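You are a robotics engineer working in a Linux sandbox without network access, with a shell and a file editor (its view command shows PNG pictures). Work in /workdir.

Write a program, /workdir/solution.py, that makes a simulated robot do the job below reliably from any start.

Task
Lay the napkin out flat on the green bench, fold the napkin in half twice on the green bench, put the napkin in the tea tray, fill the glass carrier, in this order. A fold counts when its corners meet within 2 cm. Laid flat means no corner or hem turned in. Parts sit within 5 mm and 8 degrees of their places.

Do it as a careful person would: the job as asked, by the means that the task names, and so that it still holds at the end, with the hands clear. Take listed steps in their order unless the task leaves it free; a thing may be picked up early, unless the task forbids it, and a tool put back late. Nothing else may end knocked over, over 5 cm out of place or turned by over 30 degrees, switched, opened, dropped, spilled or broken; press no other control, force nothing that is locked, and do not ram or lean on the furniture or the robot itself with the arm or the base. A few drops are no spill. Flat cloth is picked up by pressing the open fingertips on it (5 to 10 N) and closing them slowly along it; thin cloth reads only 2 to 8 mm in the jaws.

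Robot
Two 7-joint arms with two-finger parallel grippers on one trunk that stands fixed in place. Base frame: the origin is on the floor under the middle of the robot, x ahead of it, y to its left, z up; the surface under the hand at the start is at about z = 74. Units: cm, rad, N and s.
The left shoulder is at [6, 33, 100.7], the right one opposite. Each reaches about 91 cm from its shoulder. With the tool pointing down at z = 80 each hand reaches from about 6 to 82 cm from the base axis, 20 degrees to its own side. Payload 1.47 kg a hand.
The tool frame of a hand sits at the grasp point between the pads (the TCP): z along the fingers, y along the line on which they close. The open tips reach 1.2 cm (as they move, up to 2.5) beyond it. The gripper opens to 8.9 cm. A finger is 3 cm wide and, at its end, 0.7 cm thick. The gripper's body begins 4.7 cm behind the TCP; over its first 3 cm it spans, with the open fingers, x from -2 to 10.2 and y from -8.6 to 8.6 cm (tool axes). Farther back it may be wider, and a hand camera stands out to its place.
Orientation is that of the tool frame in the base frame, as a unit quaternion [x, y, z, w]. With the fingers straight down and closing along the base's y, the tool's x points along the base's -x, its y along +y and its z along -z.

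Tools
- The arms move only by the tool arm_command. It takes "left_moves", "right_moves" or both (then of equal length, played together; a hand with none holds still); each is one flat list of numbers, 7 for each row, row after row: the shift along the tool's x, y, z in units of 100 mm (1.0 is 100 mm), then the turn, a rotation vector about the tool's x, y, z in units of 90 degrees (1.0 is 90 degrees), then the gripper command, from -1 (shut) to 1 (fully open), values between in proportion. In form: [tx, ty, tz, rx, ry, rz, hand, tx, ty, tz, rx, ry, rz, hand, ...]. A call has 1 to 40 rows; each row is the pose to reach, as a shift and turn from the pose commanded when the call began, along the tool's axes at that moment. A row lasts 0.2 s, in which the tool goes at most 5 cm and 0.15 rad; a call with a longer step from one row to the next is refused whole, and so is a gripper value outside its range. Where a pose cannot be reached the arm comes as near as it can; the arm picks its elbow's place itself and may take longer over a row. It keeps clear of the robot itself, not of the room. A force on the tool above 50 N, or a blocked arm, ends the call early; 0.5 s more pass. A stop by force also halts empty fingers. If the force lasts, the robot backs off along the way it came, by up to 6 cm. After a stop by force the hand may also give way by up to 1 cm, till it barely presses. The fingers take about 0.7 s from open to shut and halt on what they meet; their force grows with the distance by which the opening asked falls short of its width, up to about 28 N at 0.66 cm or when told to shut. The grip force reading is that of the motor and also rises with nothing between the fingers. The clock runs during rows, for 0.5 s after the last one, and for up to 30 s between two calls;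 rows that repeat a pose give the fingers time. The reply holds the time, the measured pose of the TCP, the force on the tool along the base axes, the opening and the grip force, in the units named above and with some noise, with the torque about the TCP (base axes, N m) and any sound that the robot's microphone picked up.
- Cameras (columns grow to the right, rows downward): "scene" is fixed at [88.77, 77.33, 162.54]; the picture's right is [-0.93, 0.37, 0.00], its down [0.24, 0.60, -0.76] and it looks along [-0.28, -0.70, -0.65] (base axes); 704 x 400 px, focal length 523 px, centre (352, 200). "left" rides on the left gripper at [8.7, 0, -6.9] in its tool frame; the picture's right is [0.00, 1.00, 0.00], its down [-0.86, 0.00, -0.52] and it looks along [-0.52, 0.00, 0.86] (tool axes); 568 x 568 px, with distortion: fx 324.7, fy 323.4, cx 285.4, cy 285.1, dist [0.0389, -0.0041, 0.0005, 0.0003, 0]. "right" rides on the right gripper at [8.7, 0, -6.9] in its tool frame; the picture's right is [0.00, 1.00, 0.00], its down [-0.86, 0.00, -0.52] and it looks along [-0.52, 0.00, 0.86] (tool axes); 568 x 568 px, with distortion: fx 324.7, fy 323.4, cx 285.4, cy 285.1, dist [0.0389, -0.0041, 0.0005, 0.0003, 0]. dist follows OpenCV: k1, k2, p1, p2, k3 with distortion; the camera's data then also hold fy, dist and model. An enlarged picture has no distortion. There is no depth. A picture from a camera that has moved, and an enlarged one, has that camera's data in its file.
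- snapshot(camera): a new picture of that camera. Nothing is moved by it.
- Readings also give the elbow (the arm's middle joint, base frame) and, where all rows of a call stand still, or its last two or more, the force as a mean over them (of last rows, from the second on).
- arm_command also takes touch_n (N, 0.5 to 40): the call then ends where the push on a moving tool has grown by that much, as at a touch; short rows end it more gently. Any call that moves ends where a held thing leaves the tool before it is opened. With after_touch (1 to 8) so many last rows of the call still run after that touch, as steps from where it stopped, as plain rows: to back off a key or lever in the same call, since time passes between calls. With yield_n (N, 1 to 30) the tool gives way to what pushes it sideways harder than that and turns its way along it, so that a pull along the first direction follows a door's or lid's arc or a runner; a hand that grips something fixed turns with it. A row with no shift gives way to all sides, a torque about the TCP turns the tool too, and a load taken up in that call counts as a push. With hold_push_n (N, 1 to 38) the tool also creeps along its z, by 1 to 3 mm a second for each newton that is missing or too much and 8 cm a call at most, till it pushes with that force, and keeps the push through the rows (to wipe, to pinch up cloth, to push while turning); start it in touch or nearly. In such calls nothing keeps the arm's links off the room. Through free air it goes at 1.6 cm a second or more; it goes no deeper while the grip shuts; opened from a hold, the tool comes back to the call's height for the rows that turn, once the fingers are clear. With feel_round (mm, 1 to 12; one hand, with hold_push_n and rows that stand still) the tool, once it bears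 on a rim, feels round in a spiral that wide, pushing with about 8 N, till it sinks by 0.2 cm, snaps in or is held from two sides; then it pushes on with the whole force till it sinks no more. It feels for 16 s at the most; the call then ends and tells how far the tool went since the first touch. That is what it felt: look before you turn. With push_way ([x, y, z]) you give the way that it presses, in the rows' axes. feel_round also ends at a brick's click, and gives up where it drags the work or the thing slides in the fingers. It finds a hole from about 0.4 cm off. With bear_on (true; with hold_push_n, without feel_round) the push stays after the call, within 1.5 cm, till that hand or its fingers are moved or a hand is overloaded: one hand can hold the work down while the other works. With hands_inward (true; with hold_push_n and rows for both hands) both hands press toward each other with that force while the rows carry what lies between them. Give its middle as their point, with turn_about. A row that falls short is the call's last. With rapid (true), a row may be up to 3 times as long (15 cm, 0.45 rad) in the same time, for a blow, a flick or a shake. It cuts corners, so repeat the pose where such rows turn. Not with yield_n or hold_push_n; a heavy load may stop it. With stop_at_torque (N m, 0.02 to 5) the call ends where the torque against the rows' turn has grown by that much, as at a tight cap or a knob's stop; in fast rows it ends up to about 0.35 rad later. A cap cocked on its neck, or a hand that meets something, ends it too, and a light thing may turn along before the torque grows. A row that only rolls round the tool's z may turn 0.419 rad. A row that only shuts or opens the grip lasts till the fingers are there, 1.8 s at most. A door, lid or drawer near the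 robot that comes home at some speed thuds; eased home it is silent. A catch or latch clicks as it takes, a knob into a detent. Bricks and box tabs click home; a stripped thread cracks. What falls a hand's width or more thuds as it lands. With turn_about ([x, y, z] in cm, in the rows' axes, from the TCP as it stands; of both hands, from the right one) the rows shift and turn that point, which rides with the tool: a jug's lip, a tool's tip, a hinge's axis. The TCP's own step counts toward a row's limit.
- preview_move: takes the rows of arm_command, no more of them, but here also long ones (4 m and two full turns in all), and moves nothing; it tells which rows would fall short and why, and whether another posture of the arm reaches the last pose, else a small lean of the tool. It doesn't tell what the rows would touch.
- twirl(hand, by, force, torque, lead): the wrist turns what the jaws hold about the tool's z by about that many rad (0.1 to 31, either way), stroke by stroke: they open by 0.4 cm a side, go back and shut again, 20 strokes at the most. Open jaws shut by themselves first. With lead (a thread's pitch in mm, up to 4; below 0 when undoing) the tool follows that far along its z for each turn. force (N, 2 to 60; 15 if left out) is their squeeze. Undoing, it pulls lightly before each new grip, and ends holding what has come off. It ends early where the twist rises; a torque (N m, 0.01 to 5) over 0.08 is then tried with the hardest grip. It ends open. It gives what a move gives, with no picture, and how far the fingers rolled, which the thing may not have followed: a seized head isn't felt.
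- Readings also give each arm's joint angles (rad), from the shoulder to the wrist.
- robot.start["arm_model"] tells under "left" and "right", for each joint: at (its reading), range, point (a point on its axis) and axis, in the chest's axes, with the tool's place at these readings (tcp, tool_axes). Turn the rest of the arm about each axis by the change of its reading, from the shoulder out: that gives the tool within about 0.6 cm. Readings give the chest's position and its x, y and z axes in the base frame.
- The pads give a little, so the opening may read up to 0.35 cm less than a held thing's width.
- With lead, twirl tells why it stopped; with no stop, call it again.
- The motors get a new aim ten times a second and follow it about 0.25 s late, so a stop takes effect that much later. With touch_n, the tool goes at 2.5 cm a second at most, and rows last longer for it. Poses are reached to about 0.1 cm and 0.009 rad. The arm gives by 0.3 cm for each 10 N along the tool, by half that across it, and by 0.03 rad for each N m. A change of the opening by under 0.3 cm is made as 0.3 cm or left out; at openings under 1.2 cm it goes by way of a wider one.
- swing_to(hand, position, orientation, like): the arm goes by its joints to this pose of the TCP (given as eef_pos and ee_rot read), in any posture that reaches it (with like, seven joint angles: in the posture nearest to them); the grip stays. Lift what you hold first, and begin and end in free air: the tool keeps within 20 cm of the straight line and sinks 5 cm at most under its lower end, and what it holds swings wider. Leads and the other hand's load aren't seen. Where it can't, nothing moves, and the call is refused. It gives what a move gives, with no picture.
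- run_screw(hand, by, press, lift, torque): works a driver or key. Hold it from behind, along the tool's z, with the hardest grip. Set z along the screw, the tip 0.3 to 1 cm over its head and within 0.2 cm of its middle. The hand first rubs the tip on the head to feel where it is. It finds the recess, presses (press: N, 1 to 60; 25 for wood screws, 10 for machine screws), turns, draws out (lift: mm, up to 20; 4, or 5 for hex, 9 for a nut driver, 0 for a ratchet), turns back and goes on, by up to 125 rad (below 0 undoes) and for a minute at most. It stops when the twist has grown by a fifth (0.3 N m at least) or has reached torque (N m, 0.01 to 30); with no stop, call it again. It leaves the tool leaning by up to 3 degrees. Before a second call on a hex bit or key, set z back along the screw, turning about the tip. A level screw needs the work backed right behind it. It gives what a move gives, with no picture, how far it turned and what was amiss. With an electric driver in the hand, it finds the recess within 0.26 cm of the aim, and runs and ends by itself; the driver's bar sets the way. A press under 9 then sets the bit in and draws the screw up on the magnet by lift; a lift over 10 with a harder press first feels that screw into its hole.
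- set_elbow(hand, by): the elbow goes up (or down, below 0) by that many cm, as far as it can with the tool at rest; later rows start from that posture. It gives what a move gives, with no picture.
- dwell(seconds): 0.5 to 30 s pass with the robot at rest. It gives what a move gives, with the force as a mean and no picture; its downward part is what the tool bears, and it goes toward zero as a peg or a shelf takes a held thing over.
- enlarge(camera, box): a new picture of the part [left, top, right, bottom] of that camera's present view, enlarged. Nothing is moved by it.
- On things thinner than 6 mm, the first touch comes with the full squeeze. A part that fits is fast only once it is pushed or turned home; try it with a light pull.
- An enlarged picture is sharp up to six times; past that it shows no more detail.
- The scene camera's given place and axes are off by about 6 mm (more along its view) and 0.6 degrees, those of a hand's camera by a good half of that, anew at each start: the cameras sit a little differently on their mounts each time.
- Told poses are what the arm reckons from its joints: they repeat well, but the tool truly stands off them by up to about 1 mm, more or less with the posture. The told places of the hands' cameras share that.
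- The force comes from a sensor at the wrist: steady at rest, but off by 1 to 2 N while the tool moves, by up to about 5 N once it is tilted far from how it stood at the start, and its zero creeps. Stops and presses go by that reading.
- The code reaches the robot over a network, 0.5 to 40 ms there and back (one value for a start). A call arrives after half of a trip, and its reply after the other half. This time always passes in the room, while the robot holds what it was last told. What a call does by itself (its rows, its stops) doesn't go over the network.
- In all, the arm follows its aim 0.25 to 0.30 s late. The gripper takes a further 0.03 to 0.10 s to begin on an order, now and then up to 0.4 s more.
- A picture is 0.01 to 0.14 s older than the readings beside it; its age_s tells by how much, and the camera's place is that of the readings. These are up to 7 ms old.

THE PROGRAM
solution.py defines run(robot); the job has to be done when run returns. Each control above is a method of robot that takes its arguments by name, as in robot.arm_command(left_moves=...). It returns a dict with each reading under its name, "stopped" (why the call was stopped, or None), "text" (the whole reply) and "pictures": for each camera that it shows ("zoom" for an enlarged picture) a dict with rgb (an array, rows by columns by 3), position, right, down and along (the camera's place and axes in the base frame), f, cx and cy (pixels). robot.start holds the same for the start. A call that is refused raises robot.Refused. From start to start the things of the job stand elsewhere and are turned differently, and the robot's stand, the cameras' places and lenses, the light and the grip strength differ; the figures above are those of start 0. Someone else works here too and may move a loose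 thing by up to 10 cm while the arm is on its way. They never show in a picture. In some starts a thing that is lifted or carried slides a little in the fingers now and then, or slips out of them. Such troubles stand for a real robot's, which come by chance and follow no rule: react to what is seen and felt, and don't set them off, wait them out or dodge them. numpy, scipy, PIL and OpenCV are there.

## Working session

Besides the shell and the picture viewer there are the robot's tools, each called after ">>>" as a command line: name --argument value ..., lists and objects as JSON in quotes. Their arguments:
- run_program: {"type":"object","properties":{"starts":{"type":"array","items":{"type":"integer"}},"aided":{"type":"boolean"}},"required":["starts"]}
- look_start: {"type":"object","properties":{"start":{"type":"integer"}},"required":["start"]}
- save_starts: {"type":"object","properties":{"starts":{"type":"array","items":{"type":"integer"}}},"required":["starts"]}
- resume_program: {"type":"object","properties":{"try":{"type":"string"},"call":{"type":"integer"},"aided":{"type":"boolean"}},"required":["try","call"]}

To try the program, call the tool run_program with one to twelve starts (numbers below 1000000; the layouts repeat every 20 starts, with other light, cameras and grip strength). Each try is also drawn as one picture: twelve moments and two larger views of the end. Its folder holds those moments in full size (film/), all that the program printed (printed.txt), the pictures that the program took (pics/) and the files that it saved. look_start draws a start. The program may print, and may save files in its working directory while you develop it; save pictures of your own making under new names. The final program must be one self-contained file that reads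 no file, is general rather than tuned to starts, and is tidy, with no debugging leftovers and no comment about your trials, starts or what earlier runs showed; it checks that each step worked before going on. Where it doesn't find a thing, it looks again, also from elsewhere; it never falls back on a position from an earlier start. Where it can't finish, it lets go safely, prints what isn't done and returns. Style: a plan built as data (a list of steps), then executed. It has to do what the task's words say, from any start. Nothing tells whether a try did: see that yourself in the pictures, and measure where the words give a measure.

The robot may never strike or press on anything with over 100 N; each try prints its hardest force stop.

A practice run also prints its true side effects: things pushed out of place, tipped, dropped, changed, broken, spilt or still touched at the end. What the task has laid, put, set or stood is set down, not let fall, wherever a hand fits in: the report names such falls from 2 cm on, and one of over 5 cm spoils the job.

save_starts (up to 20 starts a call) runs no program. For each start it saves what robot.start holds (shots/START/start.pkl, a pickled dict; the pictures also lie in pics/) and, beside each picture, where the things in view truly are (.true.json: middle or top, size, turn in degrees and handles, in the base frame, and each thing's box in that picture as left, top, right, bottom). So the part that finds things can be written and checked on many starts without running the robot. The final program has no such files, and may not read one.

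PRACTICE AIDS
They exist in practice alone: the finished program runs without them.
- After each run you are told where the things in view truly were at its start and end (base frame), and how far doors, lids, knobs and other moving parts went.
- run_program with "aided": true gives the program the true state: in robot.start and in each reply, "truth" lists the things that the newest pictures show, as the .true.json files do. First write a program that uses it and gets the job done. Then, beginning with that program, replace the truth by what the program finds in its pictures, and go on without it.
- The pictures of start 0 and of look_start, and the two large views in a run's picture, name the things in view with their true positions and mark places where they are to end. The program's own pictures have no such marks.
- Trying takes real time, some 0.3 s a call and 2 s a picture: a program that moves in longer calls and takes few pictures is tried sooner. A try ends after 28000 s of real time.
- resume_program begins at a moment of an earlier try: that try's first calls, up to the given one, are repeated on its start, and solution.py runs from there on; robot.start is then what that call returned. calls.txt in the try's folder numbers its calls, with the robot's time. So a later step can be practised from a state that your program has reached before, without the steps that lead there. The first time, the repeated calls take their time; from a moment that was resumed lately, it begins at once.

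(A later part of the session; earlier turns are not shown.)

```bash
cd /workdir && ls parts dev && wc -l parts/*.py && cat parts/p9_fold.py
```

```text
dev:
a8.py
a9.py
b8.py
build.py
c8.py
chain.py
dbg.py
draw.py
e1.py
e2.py
e3.py
e4.py
e5.py
e6.py
e7.py
ed.py
f9.py
g9.py
last.sh
load.py
mm.py
mock.py
mont.py
opt.py
opt2.py
pick.py
pick2.py
r0.py
r1.py
r2.py
r3.py
r4.py
r4lib.py
r5.py
r6.py
r7.py
r8.py
r9.py
room.py
sheet.py
short.py
ss.py
stock.py
t1.py
t10.py
t11.py
t2.py
t3.py
t4.py
t5.py
t6.py
t7.py
t8.py
t9.py
u1.py
vx.py
x1.py
x10.py
x2.py
x3.py
x4.py
x5.py
x6.py
x7.py
x8.py
x9.py
xl.py
xlib.py
xm.py

parts:
p1_geometry.py
p2_view.py
p3_cloth.py
p4_things.py
p5_arms.py
p6_bench.py
p7_pinch.py
p8_napkin.py
p9_fold.py
pa_glasses.py
pb_plan.py
   89 parts/p1_geometry.py
   90 parts/p2_view.py
  186 parts/p3_cloth.py
  160 parts/p4_things.py
  325 parts/p5_arms.py
  182 parts/p6_bench.py
  167 parts/p7_pinch.py
  299 parts/p8_napkin.py
  170 parts/p9_fold.py
  171 parts/pa_glasses.py
   61 parts/pb_plan.py
 1900 total
# ---------------------------------------------------------------- folding the napkin and moving it
RUN = 23.0          # length of the drag that lays a fold down
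FOLD_PINCH = 3.6    # opening of the jaws for the first fold; more layers take the widest


def are_workable(poses):
    return all(within_reach(*entry) for entry in poses.items()) and gap_between(poses) > 4.2


class Folder:
    """Folds the napkin by lifting it at its middle line and drawing it down with both halves trailing."""

    def __init__(self, arms, bench):
        self.arms, self.bench, self.fingers = arms, bench, Fingers(arms, bench)
        self.way = None             # heading from the napkin's middle to its newest fold

    def take(self, holds, pinch):
        if not self.fingers.approach(holds):
            raise Failure("the hands did not get over the napkin")
        if len(pinch(holds)) < len(holds):
            raise Failure("the pinch did not take")

    def carry(self, *stops, step):
        if self.arms.move(*stops, step=step) or not all(self.arms.holds(hand) for hand in stops[0]):
            raise Failure("the napkin slipped from the fingers or caught on something")

    def drape_poses(self, holds, middle, way, height):
        """The poses of two hands that hold a fold across a way, with its middle at a place and height."""
        left, right = (holds[hand].pose.tip[:2] for hand in HANDS)
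        turn = wrap(way - 90 - heading(left - right))
        half = (norm(left - right) / 2 - 0.15) * unit(way - 90)
        return {hand: tips_pose(hand, middle + SIDE[hand] * half, height, hold.pose.yaw + turn, 0.0,
                                turned(hold.pose.lean, turn)) for hand, hold in holds.items()}

    def runway(self, holds, wish, way, width):
        """The place nearest to a wish at which a drag along a way can end, with room for cloth and hands."""
        posts, pleat = self.bench.posts(), holds["left"].pose.grip / 2
        axes, best = unit(way + np.array([0, 90])), (np.inf, None)
        for shift in sorted(itertools.product(np.arange(-8, 9), np.arange(-3, 3.1, 0.5)), key=norm):
            end = wish + shift @ axes
            local = np.abs((posts[:, :2] - end) @ axes.T + ((RUN - pleat) / 2, 0)) - ((RUN + pleat) / 2 + 1, width / 2)
            room = (norm(np.maximum(local, 0)) + np.minimum(local.max(1), 0) - posts[:, 2]).min()
            cost = 0.1 * norm(shift) + max(0.0, 1.0 - room)
            if cost >= best[0]:
                continue
            low = [self.drape_poses(holds, end + ahead * unit(way), way, 0.4) for ahead in (-4, 0, pleat + 0.5)]
            room = min(clearance(pose.but(grip=3.0), posts) for stop in low for pose in stop.values())
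            cost += 3 * max(0.0, 1.0 - room)
            high = self.drape_poses(holds, end - RUN * unit(way), way, NAPKIN / 2 - pleat + 3)
            if cost < best[0] and room > 0.2 and all(map(are_workable, low + [high])):
                best = (cost, end)
        trace("   runway", best, wish)  # DBG
        return best[1]

    def drape(self, holds, end, way):
        """Let the napkin hang from its pleats, then draw it down toward end, flat enough to sweep the hems back."""
        arms, pleat = self.arms, holds["left"].pose.grip / 2
        left, right = (holds[hand].pose.tip[:2] for hand in HANDS)
        hang = NAPKIN / 2 - pleat
        self.carry(self.drape_poses(holds, (left + right) / 2, heading(left - right) + 90, hang + 3),
                   self.drape_poses(holds, end - RUN * unit(way), way, hang + 3), step=3.5)
        arms.reading = arms.robot.dwell(seconds=1.0)
        trace_gaps("   hung way %.0f" % way)  # DBG
        self.carry(*(self.drape_poses(holds, end - rest * unit(way), way, height) for rest, height
                     in ((RUN - 1, hang + 1.2), (12, hang - 2.3), (0, 0.6))), step=2.0)
        trace_gaps("   landed")  # DBG
        self.lay_over(way, pleat)
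        self.way, self.bench.napkin = way, end - (NAPKIN / 4 - pleat) * unit(way)

    def lay_over(self, way, pleat):
        """Open the jaws a little, push the standing pleats over forward and press them down."""
        poses = {hand: self.arms.pose(hand) for hand in HANDS}
        opened = {hand: pose.but(grip=3.0).over(0.35).tip_at(pose.tip[:2]) for hand, pose in poses.items()}

        def shifted(ahead, up):
            return {hand: pose.but(xy=pose.xy + ahead * unit(way), z=pose.z + up) for hand, pose in opened.items()}

        self.arms.move({**opened, "rows": 3}, shifted(0.5, 0.6 * pleat), shifted(1.5 + 0.6 * pleat, 0.45 * pleat),
                       shifted(1.5 + 0.7 * pleat, 0.1), step=0.9)
        self.arms.move(shifted(1.5 + 0.7 * pleat, 5.0))
        self.arms.withdraw()

    def fold_once(self):
        weaves = [cloth.weave for cloth in self.bench.see_both_ways()]
        weaves = [weave for weave in weaves if weave and weave.rows == (10, 10)]
        trace("   weaves", [(w.crossings, w.at((0, 0))) for w in weaves])  # DBG
        if not weaves:
            raise Failure("the napkin does not lie smooth")
        centre, turn = self.bench.free_spot()
        for inside in (2.5, 3.5, 4.5):
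            holds = {}
            for hand in HANDS:
                points = [(ahead + EXP["shift1"], SIDE[hand] * (NAPKIN / 2 - inside)) for ahead in (-3, 0, 3)]
                near, middle, far = np.mean([weave.at(points) for weave in weaves], 0)
                holds[hand] = self.fingers.pressing(hand, middle, heading(far - near) + 180 - 90 * SIDE[hand],
                                                    FOLD_PINCH, play=0.0)
            if None not in holds.values():
                end = self.runway(holds, centre - 14 * unit(turn), turn + 180, NAPKIN)
                if end is not None:
                    self.take(holds, self.fingers.pinch)
                    return self.drape(holds, end, turn + 180)
        raise Failure("there is no room for the first fold")

    def fold_again(self):
        cloths = self.bench.see_both_ways(36, BENCH + 0.4)
        dump_views("strip", cloths, self.way)  # DBG
        at_fold, at_hems = (np.mean([cloth.middle_of_side(self.way + turn) for cloth in cloths], 0)
                            for turn in (0, 180))
        turn = np.mean([cloth.frame(self.way)[1] for cloth in cloths])
        back = EXP["shift2"] * unit(turn - 90)
        trace("   sides", at_fold, at_hems, turn)  # DBG
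        for lean in (28, 31, 34):
            holds = {"left": self.fingers.pressing("left", at_fold - 2.4 * unit(turn) + back, turn - 180, OPEN, [lean], 0),
                     "right": self.fingers.pressing("right", at_hems + EXP["hem2"] * unit(turn) + back, turn, OPEN, [0], 0)}
            if None not in holds.values() and are_workable({hand: hold.pose for hand, hold in holds.items()}):
                middle = np.mean([hold.pose.tip[:2] for hold in holds.values()], 0)
                end = self.runway(holds, middle + 7 * unit(turn + 90), turn + 90, NAPKIN / 2 + 2)
                if end is not None:
                    self.take(holds, self.fingers.gather)
                    return self.drape(holds, end, turn + 90)
        raise Failure("there is no room for the second fold")

    def put_in_tray(self):
        """Gather the folded napkin beside its fold, draw it down into the tray and smooth it there."""
        arms, tray = self.arms, self.bench.tray
        cloths = self.bench.see_both_ways(32, BENCH + 0.6)
        dump_views("stack", cloths, self.way)  # DBG
        middle, turn, size = (np.mean(values, 0) for values in zip(*(cloth.frame(self.way) for cloth in cloths)))
        offset = (size[0] / 2 - 1.6 - OPEN / 2) * unit(turn) + EXP["aside3"] * unit(turn + 90)
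        hold = self.fingers.pressing("right", middle + offset, turn - 90, OPEN, play=0.0)
        if hold is None:
            raise Failure("there is no room to take the folded napkin")
        hold.way = turn     # the finger nearer to the corners stays where it is, so that they stay together
        self.take({"right": hold}, self.fingers.gather)
        swing = wrap(tray[2] - turn, 90)
        start, way = arms.pose("right"), turn + swing
        end = tray[:2] + turned(offset, swing) - OPEN / 2 * unit(way)

        def at(ahead, height, grip=0.0):
            return {"right": tips_pose("right", end + ahead * unit(way), TRAY_FLOOR - BENCH + height,
                                       hold.pose.yaw + swing, grip)}

        self.carry(*({"right": start.but(xy=start.xy - back * unit(turn)).over(height)}
                     for back, height in ((2, 4), (4, 10))), step=2.0)
        trace_gaps("   up")  # DBG
        self.carry(at(-9, 9.5), step=3.0)
        self.carry(at(-4.5, 4.6), at(0, 0.8), step=1.0)
        trace_gaps("   landed")  # DBG
        arms.move(*({**at(grip / 2, height, grip), "rows": 2} for grip, height
                    in ((0, 0.55), (2.2, 0.3), (4.5, 0.15), (6.7, 0.1), (OPEN, 0.1), (OPEN, 0.1))))
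        trace("   ironed", arms.force("right"), arms.pose("right").z)  # DBG
        arms.move(at(OPEN / 2, 5, OPEN), step=2.0)
        self.way, self.bench.napkin = way, tray[:2]

    def misfit(self, sizes, height, z):
        """By how much the napkin is larger or smaller than it would be if its edges met."""
        cloth = self.bench.see_napkin(height=height, z=z)
        trace_fold("fold1" if sizes[1] > 20 else "fold2" if z < BENCH + 0.8 else "tray", cloth, self.way)  # DBG
        return np.abs(cloth.frame(self.way)[2] - sizes).max()

    def check_strip(self):
        return "its edges do not meet" if self.misfit((17.0, 33.7), 36, BENCH + 0.4) > 1.3 else None

    def check_square(self):
        return "its edges do not meet" if self.misfit((17.2, 17.2), 30, BENCH + 0.6) > 1.5 else None

    def check_in_tray(self):
        return "its edges do not meet" if self.misfit((16.8, 17.2), 30, TRAY_FLOOR + 0.6) > 2.0 else None
```

```bash
cd /workdir && cat parts/p5_arms.py parts/p7_pinch.py
```

```text
# ---------------------------------------------------------------- poses of a hand
@dataclass(frozen=True)
class Pose:
    """A hand's pose. The jaws close across yaw; lean is the way the fingers point off the vertical."""
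    x: float
    y: float
    z: float
    yaw: float = 90.0
    lean_x: float = 0.0
    lean_y: float = 0.0
    grip: float = OPEN

    @property
    def xy(self):
        return np.array([self.x, self.y])

    @property
    def place(self):
        return np.array([self.x, self.y, self.z])

    @property
    def lean(self):
        return np.array([self.lean_x, self.lean_y])

    @cached_property
    def axes(self):
        tilt = cv2.Rodrigues(np.radians([self.lean_y, -self.lean_x, 0.0]))[0]
        cos, sin = unit(self.yaw)
        return tilt @ np.array([[-cos, -sin, 0], [-sin, cos, 0], [0, 0, -1]])

    @property
    def tip(self):
        """The point between the fingertips."""
        return self.place + tip_length(self.grip) * self.axes[:, 2]

    @property
    def numbers(self):
        return np.array([self.x, self.y, self.z, self.yaw, self.lean_x, self.lean_y, self.grip])

    def but(self, xy=None, lean=None, **changes):
        if xy is not None:
            changes.update(x=xy[0], y=xy[1])
        if lean is not None:
            changes.update(lean_x=lean[0], lean_y=lean[1])
        return replace(self, **changes)

    def raised(self, height):
        return self.but(z=self.z + height)

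    def over(self, height, surface=BENCH):
        """The same pose with the lowest point of the fingertips that high over a surface."""
        down = np.abs(self.axes[2])
        return self.but(z=surface + height + down @ [1.0, self.grip / 2 + 0.5, tip_length(self.grip)])

    def tip_at(self, xy):
        """The same pose with the point between the fingertips over xy."""
        return self.but(xy=xy - tip_length(self.grip) * self.axes[:2, 2])


def tip_length(grip):
    """How far the fingertips reach beyond the TCP."""
    return np.interp(grip, (0, 2, 4.5, 6, 7.5, OPEN), (2.55, 2.55, 2.4, 2.15, 1.75, 1.2))


def wrist_of(hand, pose):
    along = pose.axes[:, 2]
    flange = pose.place - 24.7 * along
    across = SHOULDER[hand] - flange
    across = across - (across @ along) * along
    return flange + 7.6 * across / norm(across)


def bearing(hand, xy):
    return heading(xy - SHOULDER[hand][:2])


def elbow_of(hand, wrist):
    """The place of the elbow when it stands straight up between shoulder and wrist."""
    span = norm(wrist - SHOULDER[hand])
    way = (wrist - SHOULDER[hand]) / span
    up = np.array([0, 0, 1.0]) - way[2] * way
    along = np.clip((span ** 2 + 29.8 ** 2 - 35.1 ** 2) / (2 * span), -29.8, 29.8)
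    return SHOULDER[hand] + along * way + math.sqrt(29.8 ** 2 - along ** 2) * up / norm(up)


def within_reach(hand, pose):
    """Whether the arm takes this pose: wrist bent, last joint inside its range, camera off the bench."""
    wrist = wrist_of(hand, pose)
    forearm = wrist - elbow_of(hand, wrist)
    return (14 < norm(wrist - SHOULDER[hand]) < 62.7 and forearm @ pose.axes[:, 2] < 0.9 * norm(forearm)
            and norm((wrist - SHOULDER[hand])[:2]) > 10 and norm(pose.xy - SHOULDER[hand][:2]) > 24
            and 22 < pose.yaw - bearing(hand, pose.xy) < 338
            and pose.z + pose.axes[2] @ (10.9, 0, -6.3) > BENCH + 1.8)


def leant_to_reach(hand, pose):
    """The pose with as much outward lean added as the arm needs to reach it."""
    for extra in range(0, 60, 2):
        leant = pose.but(lean=pose.lean + extra * unit(bearing(hand, pose.xy)))
        if norm(wrist_of(hand, leant) - SHOULDER[hand]) < 61.5 or norm(leant.lean) > 52:
            break
    return leant


def tips_pose(hand, xy, height, yaw, grip=0.0, lean=(0, 0)):
    """The pose that has the fingertips this high over xy, leaning outward if the reach asks for it."""
    for extra in range(0, 60, 2):
        pose = Pose(0, 0, 0, yaw, *(lean + extra * unit(bearing(hand, xy))), grip).over(height).tip_at(xy)
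        if norm(wrist_of(hand, pose) - SHOULDER[hand]) < 61.5 or norm(pose.lean) > 52:
            break
    return pose


def hand_points(pose):
    """Points that fill the shape of the fingers, the gripper and its camera."""
    half, tip = pose.grip / 2, tip_length(pose.grip)
    flare = 5.0 + 0.8 * half
    boxes = [((-2.3, 2.3), (-flare, flare), (-8, -4.4)), ((-3.7, 3.7), (-5.2, 5.2), (-15, -8)),
             ((-5.6, -3.7), (-2.5, 2.5), (-12, -7.7)), ((7.4, 10.9), (-1.5, 1.5), (-10, -6.3)),
             ((3.7, 9), (0, 0), (-12, -12))]
    for side in (-1, 1):
        boxes += [((-1.5, 1.5), (side * half, side * (half + 0.7)), (tip - 0.8, tip)),
                  ((-1.5, 1.5), (side * half, side * (half + 1.4)), (-1.5, tip - 0.8)),
                  ((-1.8, 1.8), (side * half, side * (half + 3.0)), (-4.4, -2.5))]
    points = [np.stack(np.meshgrid(*[np.linspace(a, b, 1 + math.ceil(abs(b - a) / 1.6)) for a, b in box]), -1)
              for box in boxes]
    return pose.place + np.vstack([box.reshape(-1, 3) for box in points]) @ pose.axes.T


def arm_points(hand, pose):
    """Points along the middle of the wrist and the forearm, with the elbow up."""
    wrist = wrist_of(hand, pose)
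    stem = pose.place - np.arange(16, 29, 3)[:, None] * pose.axes[:, 2]
    return np.vstack([stem, np.linspace(wrist, elbow_of(hand, wrist), 12)])


def gap_between(poses):
    """The least distance between the two arms."""
    parts = [[(hand_points(poses[hand]), 0.3), (arm_points(hand, poses[hand]), 5.0)] for hand in HANDS]
    return min(cKDTree(a).query(b)[0].min() - ra - rb for (a, ra), (b, rb) in itertools.product(*parts))


def leant_apart(poses):
    """Poses with the wrists leant to their own sides, as far as is needed to keep the arms apart."""
    for extra in range(0, 36, 4):
        leant = {hand: leant_to_reach(hand, pose.but(lean_y=pose.lean_y - extra * SIDE[hand]))
                 for hand, pose in poses.items()}
        if len(poses) < 2 or gap_between(leant) > 6:
            break
    return leant


def clearance(pose, posts):
    """The least distance of a hand from upright cylinders, given as rows (x, y, radius, top)."""
    points = hand_points(pose)[:, None]
    beside, above = norm(points[..., :2] - posts[:, :2]) - posts[:, 2], points[..., 2] - posts[:, 3]
    outside = np.hypot(np.maximum(beside, 0), np.maximum(above, 0))
    return (outside + np.minimum(np.maximum(beside, above), 0)).min(initial=99.0)


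# ---------------------------------------------------------------- moving the arms
class Arms:
    """Moves both arms through poses and keeps their newest readings."""

    def __init__(self, robot):
        self.robot, self.reading = robot, robot.start
        self.grip = {hand: self.width(hand) if robot.start[hand + "_gripper_force"] < 8 else 0.0
                     for hand in HANDS}
        self.mounts = {hand: np.zeros(6) for hand in HANDS}
        self.aside = {"left": 36.0, "right": -45.0}     # y at which an idle hand waits

    def width(self, hand):
        return self.reading[hand + "_gripper_width"]

    def holds(self, hand):
        """Whether a hand is shut on something."""
        return self.grip[hand] == 0 and self.width(hand) > 0.07

    def force(self, hand):
        return np.array(self.reading[hand + "_wrist_force"])

    def pose(self, hand):
        place = np.array(self.reading[hand + "_eef_pos"], float)
        axes = Rotation.from_quat(self.reading[hand + "_ee_rot"]).as_matrix()
        lean = axes[:2, 2] / np.sinc(np.arccos(np.clip(-axes[2, 2], -1, 1)) / np.pi) * 180 / np.pi
        yaw = -heading((Pose(0, 0, 0, 0, *lean).axes.T @ axes)[:2, 0])
        roll = np.degrees(self.reading[hand + "_joint angles"][6]) * SIDE[hand]
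        rough = bearing(hand, place[:2]) + 180 + roll
        return Pose(*place, rough + wrap(yaw - rough), *lean, self.grip[hand])

    def look(self, hand):
        return View(self.robot.snapshot(camera=hand)["pictures"][hand], self.mounts[hand])

    def move(self, *stops, step=4.5, fast=False, **options):
        """Go through stops, each a dict of poses by hand, with "step" for its own cm per row.

        Returns why the move was stopped, or None.
        """
        now = {hand: self.pose(hand).numbers for hand in HANDS if any(hand in stop for stop in stops)}
        rows = []
        for stop in stops:
            goal = {hand: stop[hand].numbers if hand in stop else now[hand] for hand in now}
            count = stop.get("rows", 1)
            for hand in now:
                change = goal[hand] - now[hand]
                count = max(count, math.ceil(norm(change[:3]) / stop.get("step", 9.0 if fast else step)),
                            math.ceil(norm(change[3:6]) / (20 if fast else 7.5)))
            rows += [{hand: Pose(*(now[hand] + (goal[hand] - now[hand]) * (k + 1) / count)) for hand in now}
                     for k in range(count)]
            now = goal
        while rows:
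            count = 1
            while count < min(len(rows), 40) and all(
                    np.abs(pose.numbers - rows[0][hand].numbers)[3:6].sum() < 150
                    for hand, pose in rows[count].items()):
                count += 1
            part, rows = rows[:count], rows[count:]
            moves = {hand + "_moves": [number for row in part for number in self.row(hand, row[hand])]
                     for hand in now}
            try:
                self.reading = self.robot.arm_command(**moves, **options, **({"rapid": True} if fast else {}))
            except self.robot.Refused as refusal:
                trace("refused", refusal)  # DBG
                return str(refusal)
            trace_move(self, part[-1])  # DBG
            self.grip.update({hand: pose.grip for hand, pose in part[-1].items()})
            if self.reading["stopped"]:
                return self.reading["stopped"]
            if "out of reach" in self.reading["text"]:
                return "out of reach"
        return None

    def row(self, hand, goal):
        """A pose as a row of arm_command."""
        now = self.pose(hand)
        turn = Rotation.from_matrix(now.axes.T @ goal.axes).as_rotvec()
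        numbers = [*((goal.place - now.place) @ now.axes / 10), *(turn / (np.pi / 2)),
                   np.clip(2 * goal.grip / OPEN - 1, -1, 1)]
        return [float(number) for number in numbers]

    def arrived(self, poses, slack=0.5):
        return all(norm(self.pose(hand).place - pose.place) < slack
                   and norm((self.pose(hand).numbers - pose.numbers)[3:6]) < 4 for hand, pose in poses.items())

    def untwist(self, hand):
        """Swing an arm whose joints have drifted back to the posture with the elbow straight up."""
        joints = self.reading[hand + "_joint angles"]
        if self.holds(hand) or abs(joints[2]) < 0.7 and abs(joints[4]) < 1.4 and joints[5] > 0:
            return
        pose, side = self.pose(hand), SIDE[hand]
        way = bearing(hand, pose.xy)
        pose = pose.but(z=max(pose.z, CLEAR + 4), yaw=np.clip(pose.yaw, way + 40, way + 320))
        pose = leant_to_reach(hand, pose)
        like = np.radians([-side * way, 0, 0, 120, 0, 70, side * (pose.yaw - way - 180)])
        try:
            self.reading = self.robot.swing_to(hand=hand, position=pose.place.tolist(), like=like.tolist(),
                                               orientation=Rotation.from_matrix(pose.axes).as_quat().tolist())
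            trace_move(self, {hand: pose})  # DBG
        except self.robot.Refused as refusal:
            trace("refused swing", refusal)  # DBG
            return

    def least_gap(self, *stops):
        """The least distance between the arms on the way through stops."""
        now, gaps = {hand: self.pose(hand) for hand in HANDS}, []
        for stop in stops:
            goal = {**now, **stop}
            gaps += [gap_between({hand: Pose(*between(now[hand].numbers, goal[hand].numbers, share))
                                  for hand in HANDS}) for share in np.linspace(0, 1, 7)[1:]]
            now = goal
        return min(gaps)

    def route(self, poses):
        """Stops that lead to poses and keep the arms apart, by a bow to the side if need be; or None."""
        now = {hand: self.pose(hand) for hand in HANDS}
        need = min(5.0, gap_between(now), max(1.5, gap_between({**now, **poses}))) - 0.5
        for bow in (0, 8, 16):
            wide = [{hand: leant_to_reach(hand, ends[hand].but(y=ends[hand].y + bow * SIDE[hand]))
                     for hand in poses} for ends in (now, poses)]
            stops = wide * bool(bow) + [poses]
            if self.least_gap(*stops) > need:
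                return stops
        trace("   no route", self.least_gap(poses), need)  # DBG
        return None

    def withdraw(self):
        """Raise both hands, after drawing the left one out from under the right arm if it is there."""
        left, right = (self.pose(hand) for hand in HANDS)
        for aside in range(0, 24, 4):
            stops = [{"left": left.but(y=left.y + aside, z=left.z + aside / 3), "right": right.raised(aside / 2)}]
            stops.append(leant_apart({hand: pose.but(z=CLEAR) for hand, pose in stops[0].items()}))
            if gap_between(stops[1]) > 6 and norm(stops[1]["left"].lean - left.lean) < 9:
                break
        self.move(*stops, fast=True)

    def park(self, hand):
        """Take a hand to the side, out of the other hand's way."""
        pose = Pose(38, self.aside[hand], CLEAR + 8, np.clip(self.pose(hand).yaw, 60, 270), grip=self.grip[hand])
        if norm(self.pose(hand).place - pose.place) > 2:
            self.travel({hand: pose}, make_way=False)

    def travel(self, poses, make_way=True):
        """Take hands to poses, over everything on the bench. Returns whether they got there."""
        high = poses
        if any(pose.z < CLEAR for pose in poses.values()):
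            high = leant_apart({hand: pose.but(z=max(pose.z, CLEAR)) for hand, pose in poses.items()})
        for _ in range(2):
            low = {hand: self.pose(hand) for hand in poses if self.pose(hand).z < CLEAR - 0.5}
            if low:
                self.move(leant_apart({hand: pose.but(z=CLEAR) for hand, pose in low.items()}), fast=True)
            for hand in HANDS:
                if make_way and hand not in poses and not self.holds(hand) and self.least_gap(high, poses) < 12:
                    self.park(hand)
            for hand in poses:
                self.untwist(hand)
            stops = self.route(high)
            if stops is None:
                return False
            if high != poses:
                stops += [high, {**poses, "step": 5.0}]
            if self.move(*stops, fast=True) is None and self.arrived(poses):
                return True
        return False


# ---------------------------------------------------------------- pinching cloth
PINCH = 3.2                         # opening of the jaws for a pinch at a corner: a wider pleat turns the hem in
SPREAD = 0.6                        # the jaws open this much wider to draw the pleat flat again
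ALONG, INSIDE = 2.2, 1.6            # the middle of that pinch: along one hem, and in from it
LEANS = sorted(range(-42, 43, 7), key=abs)


@dataclass(eq=False)
class Hold:
    """How a hand takes the napkin: its pose with the open fingertips on the cloth."""
    pose: Pose
    cost: float = 0.0
    tip: Tip = None
    way: float = None       # heading of the finger that moves; None if both close on the middle

    def outward(self, pose):
        """The way in which the moving finger opens when the hand is at a pose."""
        return np.zeros(2) if self.way is None else unit(self.way + pose.yaw - self.pose.yaw)

    def with_jaws(self, pose, grip):
        """A pose with the jaws opened or shut."""
        return pose.but(xy=pose.xy + self.outward(pose) * (grip - pose.grip) / 2, grip=grip)

    def carried_to(self, pose):
        """The hold after the shut hand has carried it to a pose."""
        turn, pose = pose.yaw - self.pose.yaw, self.with_jaws(pose, self.pose.grip)
        tip = replace(self.tip, xy=pose.tip[:2] + turned(self.tip.xy - self.pose.tip[:2], turn),
                      hems=tuple(hem + turn for hem in self.tip.hems))
        return Hold(pose, 0.0, tip, self.way + turn)


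class Fingers:
    """Pinches pleats in the napkin, and lets them go again."""

    def __init__(self, arms, bench):
        self.arms, self.bench = arms, bench

    def pressing(self, hand, xy, yaw, grip, leans=LEANS, play=2.0):
        """The most upright hold, if any, with both fingertips on the bench or in the tray and room for the hand."""
        posts, holds, tray = self.bench.posts(), [], self.bench.tray
        fingers = xy + np.linspace(-0.5, 0.5, 5)[:, None] * (grip + 1.4) * unit(yaw + 90)
        outside = square_distance(fingers, tray[:2], tray[2], TRAY_HALF)
        if outside.min() < 0 and outside.max() > -1:
            return None
        yaw = bearing(hand, xy) + (yaw - bearing(hand, xy)) % 360
        for lean in leans:
            pose = Pose(0, 0, 0, yaw, *(lean * unit(yaw)), grip).over(0, self.bench.surface(xy)).tip_at(xy)
            ends = [pose.but(xy=pose.xy + side * play * unit(yaw + 90)) for side in (1, -1)]
            if len(holds) < 3 and all(within_reach(hand, end) for end in ends + [pose.over(6)]):
                room = clearance(pose, posts)
                holds.append(Hold(pose, abs(lean) / 20 + 2 * max(0.0, 1.0 - room) if room > 0.25 else np.inf))
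        best = min(holds, key=lambda hold: hold.cost, default=None)
        return best if best and np.isfinite(best.cost) else None

    def options(self, hand, tip):
        """The ways for a hand to pinch a tip, with the jaws closing along one of its hems."""
        holds, wider = [], 0.0 if tip.is_corner or tip.missing is not None else 1.3
        for side, turn in itertools.product((0, 1), (90, 270)):
            hem = tip.hems[side]
            xy = tip.xy + (ALONG + 0.8 * wider) * unit(hem) + INSIDE * unit(hem + 90 - 180 * side)
            hold = self.pressing(hand, xy, hem + 180 + turn, PINCH + wider)
            if hold:
                cost = hold.cost + abs(hold.pose.yaw - 150) / 400 + 2 * tip.cramped[side]
                holds.append(Hold(hold.pose, cost, tip, hem + 180))
        return holds

    def aim(self, hand, hold):
        """The hold corrected by a close look, or None if the cloth is no longer there."""
        cloth = Cloth(Map(self.arms.look(hand), hold.tip.xy, 12, BENCH + 0.2, cell=0.06))
        trace_cloth(cloth, "aim", [hold.tip.xy, hold.pose.tip[:2]])  # DBG
        if not cloth.found:
            return None
        tips = [tip for tip in cloth.tips() if tip.is_corner
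                and norm(tip.xy - hold.tip.xy) < (2.5 if tip.match > 0.9 else 1.2)]
        places = np.array([tip.xy for tip in tips]) if tips else cloth.outline
        shift = places[norm(places - hold.tip.xy).argmin()] - hold.tip.xy
        trace("   aim", hand, shift, [round(t.match, 2) for t in tips])  # DBG
        if norm(shift) > 2.5:
            return None
        if not tips:        # an edge that stands off the bench shows aside
            shift = shift * (0.0 if hold.tip.is_corner else 0.5)
        aimed = replace(hold, tip=replace(hold.tip, xy=hold.tip.xy + shift),
                        pose=hold.pose.but(xy=hold.pose.xy + shift))
        return aimed if clearance(aimed.pose, self.bench.posts()) > 0.15 else hold

    def approach(self, holds):
        """Bring the hands over their holds."""
        return self.arms.travel({hand: hold.pose.over(5.5) for hand, hold in holds.items()})

    def touch_down(self, poses, thickness=0.05):
        """Set the fingertips on the cloth. Returns the poses that the hands then have, or None."""
        if self.arms.move({hand: pose.raised(1.4) for hand, pose in poses.items()},
                          {**{hand: pose.raised(thickness) for hand, pose in poses.items()}, "step": 0.5}):
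            return None
        return {hand: self.arms.pose(hand) for hand in poses}

    def pinch(self, holds):
        """Press the fingertips on the cloth, close them and lift a little. Returns the holds that took."""
        arms, down = self.arms, self.touch_down({hand: hold.pose for hand, hold in holds.items()})
        if down:
            shut = {hand: holds[hand].with_jaws(pose, 0.0) for hand, pose in down.items()}
            arms.move({**down, "rows": 3}, {**shut, "rows": 4}, hold_push_n=7)
        arms.move({hand: arms.pose(hand).raised(2.5) for hand in holds}, step=1.5)
        trace("   lifted", [arms.width(h) for h in holds])  # DBG
        weak = {hand: arms.pose(hand).but(grip=2.0) for hand in holds if arms.holds(hand) and arms.width(hand) < 0.1}
        if weak:
            arms.move({**weak, "rows": 2})
        return self.still_held(holds)

    def gather(self, holds):
        """Pinch several layers at once. The jaws shut off the bench, or they would squeeze the lowest one out."""
        arms, down = self.arms, self.touch_down({hand: hold.pose for hand, hold in holds.items()}, 0.25)
        if down:
            near = {hand: holds[hand].with_jaws(pose, 1.8) for hand, pose in down.items()}
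            arms.move({**down, "rows": 3}, {**near, "rows": 6}, hold_push_n=EXP["push2"])
            trace_gaps("   gathered %s" % [arms.width(h) for h in holds])  # DBG
            free = {hand: arms.pose(hand).raised(0.5) for hand in holds}
            arms.move(free, {hand: pose.but(grip=0.0) for hand, pose in free.items()})
            trace_gaps("   shut %s" % [arms.width(h) for h in holds])  # DBG
        return self.still_held(holds)

    def still_held(self, holds):
        return {hand: hold for hand, hold in holds.items() if self.arms.holds(hand)}

    def iron(self, holds, pull=0.0):
        """Press the pleats on the bench and open the fingers on them, which draws them flat; then pull."""
        arms = self.arms
        arms.move({hand: arms.pose(hand).over(0.1, self.bench.surface(arms.pose(hand).tip[:2])) for hand in holds},
                  step=0.8)
        down = {hand: arms.pose(hand) for hand in holds}
        spread = {hand: hold.with_jaws(down[hand], hold.pose.grip + SPREAD).but(z=down[hand].z - 0.25)
                  for hand, hold in holds.items()}
        pulled = {hand: pose.but(xy=pose.xy + pull * holds[hand].outward(pose)) for hand, pose in spread.items()}
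        arms.move({**down, "rows": 2}, {**spread, "rows": 4}, {**pulled, "step": 0.9}, hold_push_n=4)
        trace("   ironed", [(arms.pose(h).z, arms.force(h)) for h in holds])  # DBG
        arms.move({hand: arms.pose(hand).over(5) for hand in holds}, step=2.0)

    def stroke(self, strokes, push=4.0):
        """Press shut fingers on the cloth and slide it, each hand from one place to another."""
        poses = {}
        for hand, (start, end) in strokes.items():
            holds = [self.pressing(hand, start, yaw, 0.0) for yaw in range(0, 360, 30)]
            holds = [hold for hold in holds if hold and clearance(hold.pose.tip_at(end), self.bench.posts()) > 0.25]
            if holds:
                poses[hand] = min(holds, key=lambda hold: hold.cost + abs(hold.pose.yaw - 150) / 100).pose
        trace("   stroke", {h: (strokes[h][1] - strokes[h][0], p.numbers[3:6]) for h, p in poses.items()})  # DBG
        arms = self.arms
        if poses and arms.travel({hand: pose.over(4) for hand, pose in poses.items()}):
            down = self.touch_down(poses)
            if down:
                arms.move({**down, "rows": 3}, {**{hand: pose.tip_at(strokes[hand][1]) for hand, pose in down.items()},
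                                                "step": 0.8}, hold_push_n=push)
                trace("   stroked", [arms.force(h) for h in poses])  # DBG
            arms.move({hand: arms.pose(hand).raised(3) for hand in poses}, step=1.5)

    def give_up(self):
        """Lower whatever cloth is still held as far as there is room, and let it go."""
        arms, low = self.arms, {}
        for hand in filter(arms.holds, HANDS):
            pose, posts = arms.pose(hand), self.bench.posts()
            low[hand] = next((pose.over(height) for height in (1, 3, 6, 10, 15)
                              if clearance(pose.over(height).but(grip=3), posts) > 1), pose)
        if low:
            arms.move(low, step=3.0)
            arms.move({**{hand: arms.pose(hand).but(grip=3.0) for hand in low}, "rows": 2})
```

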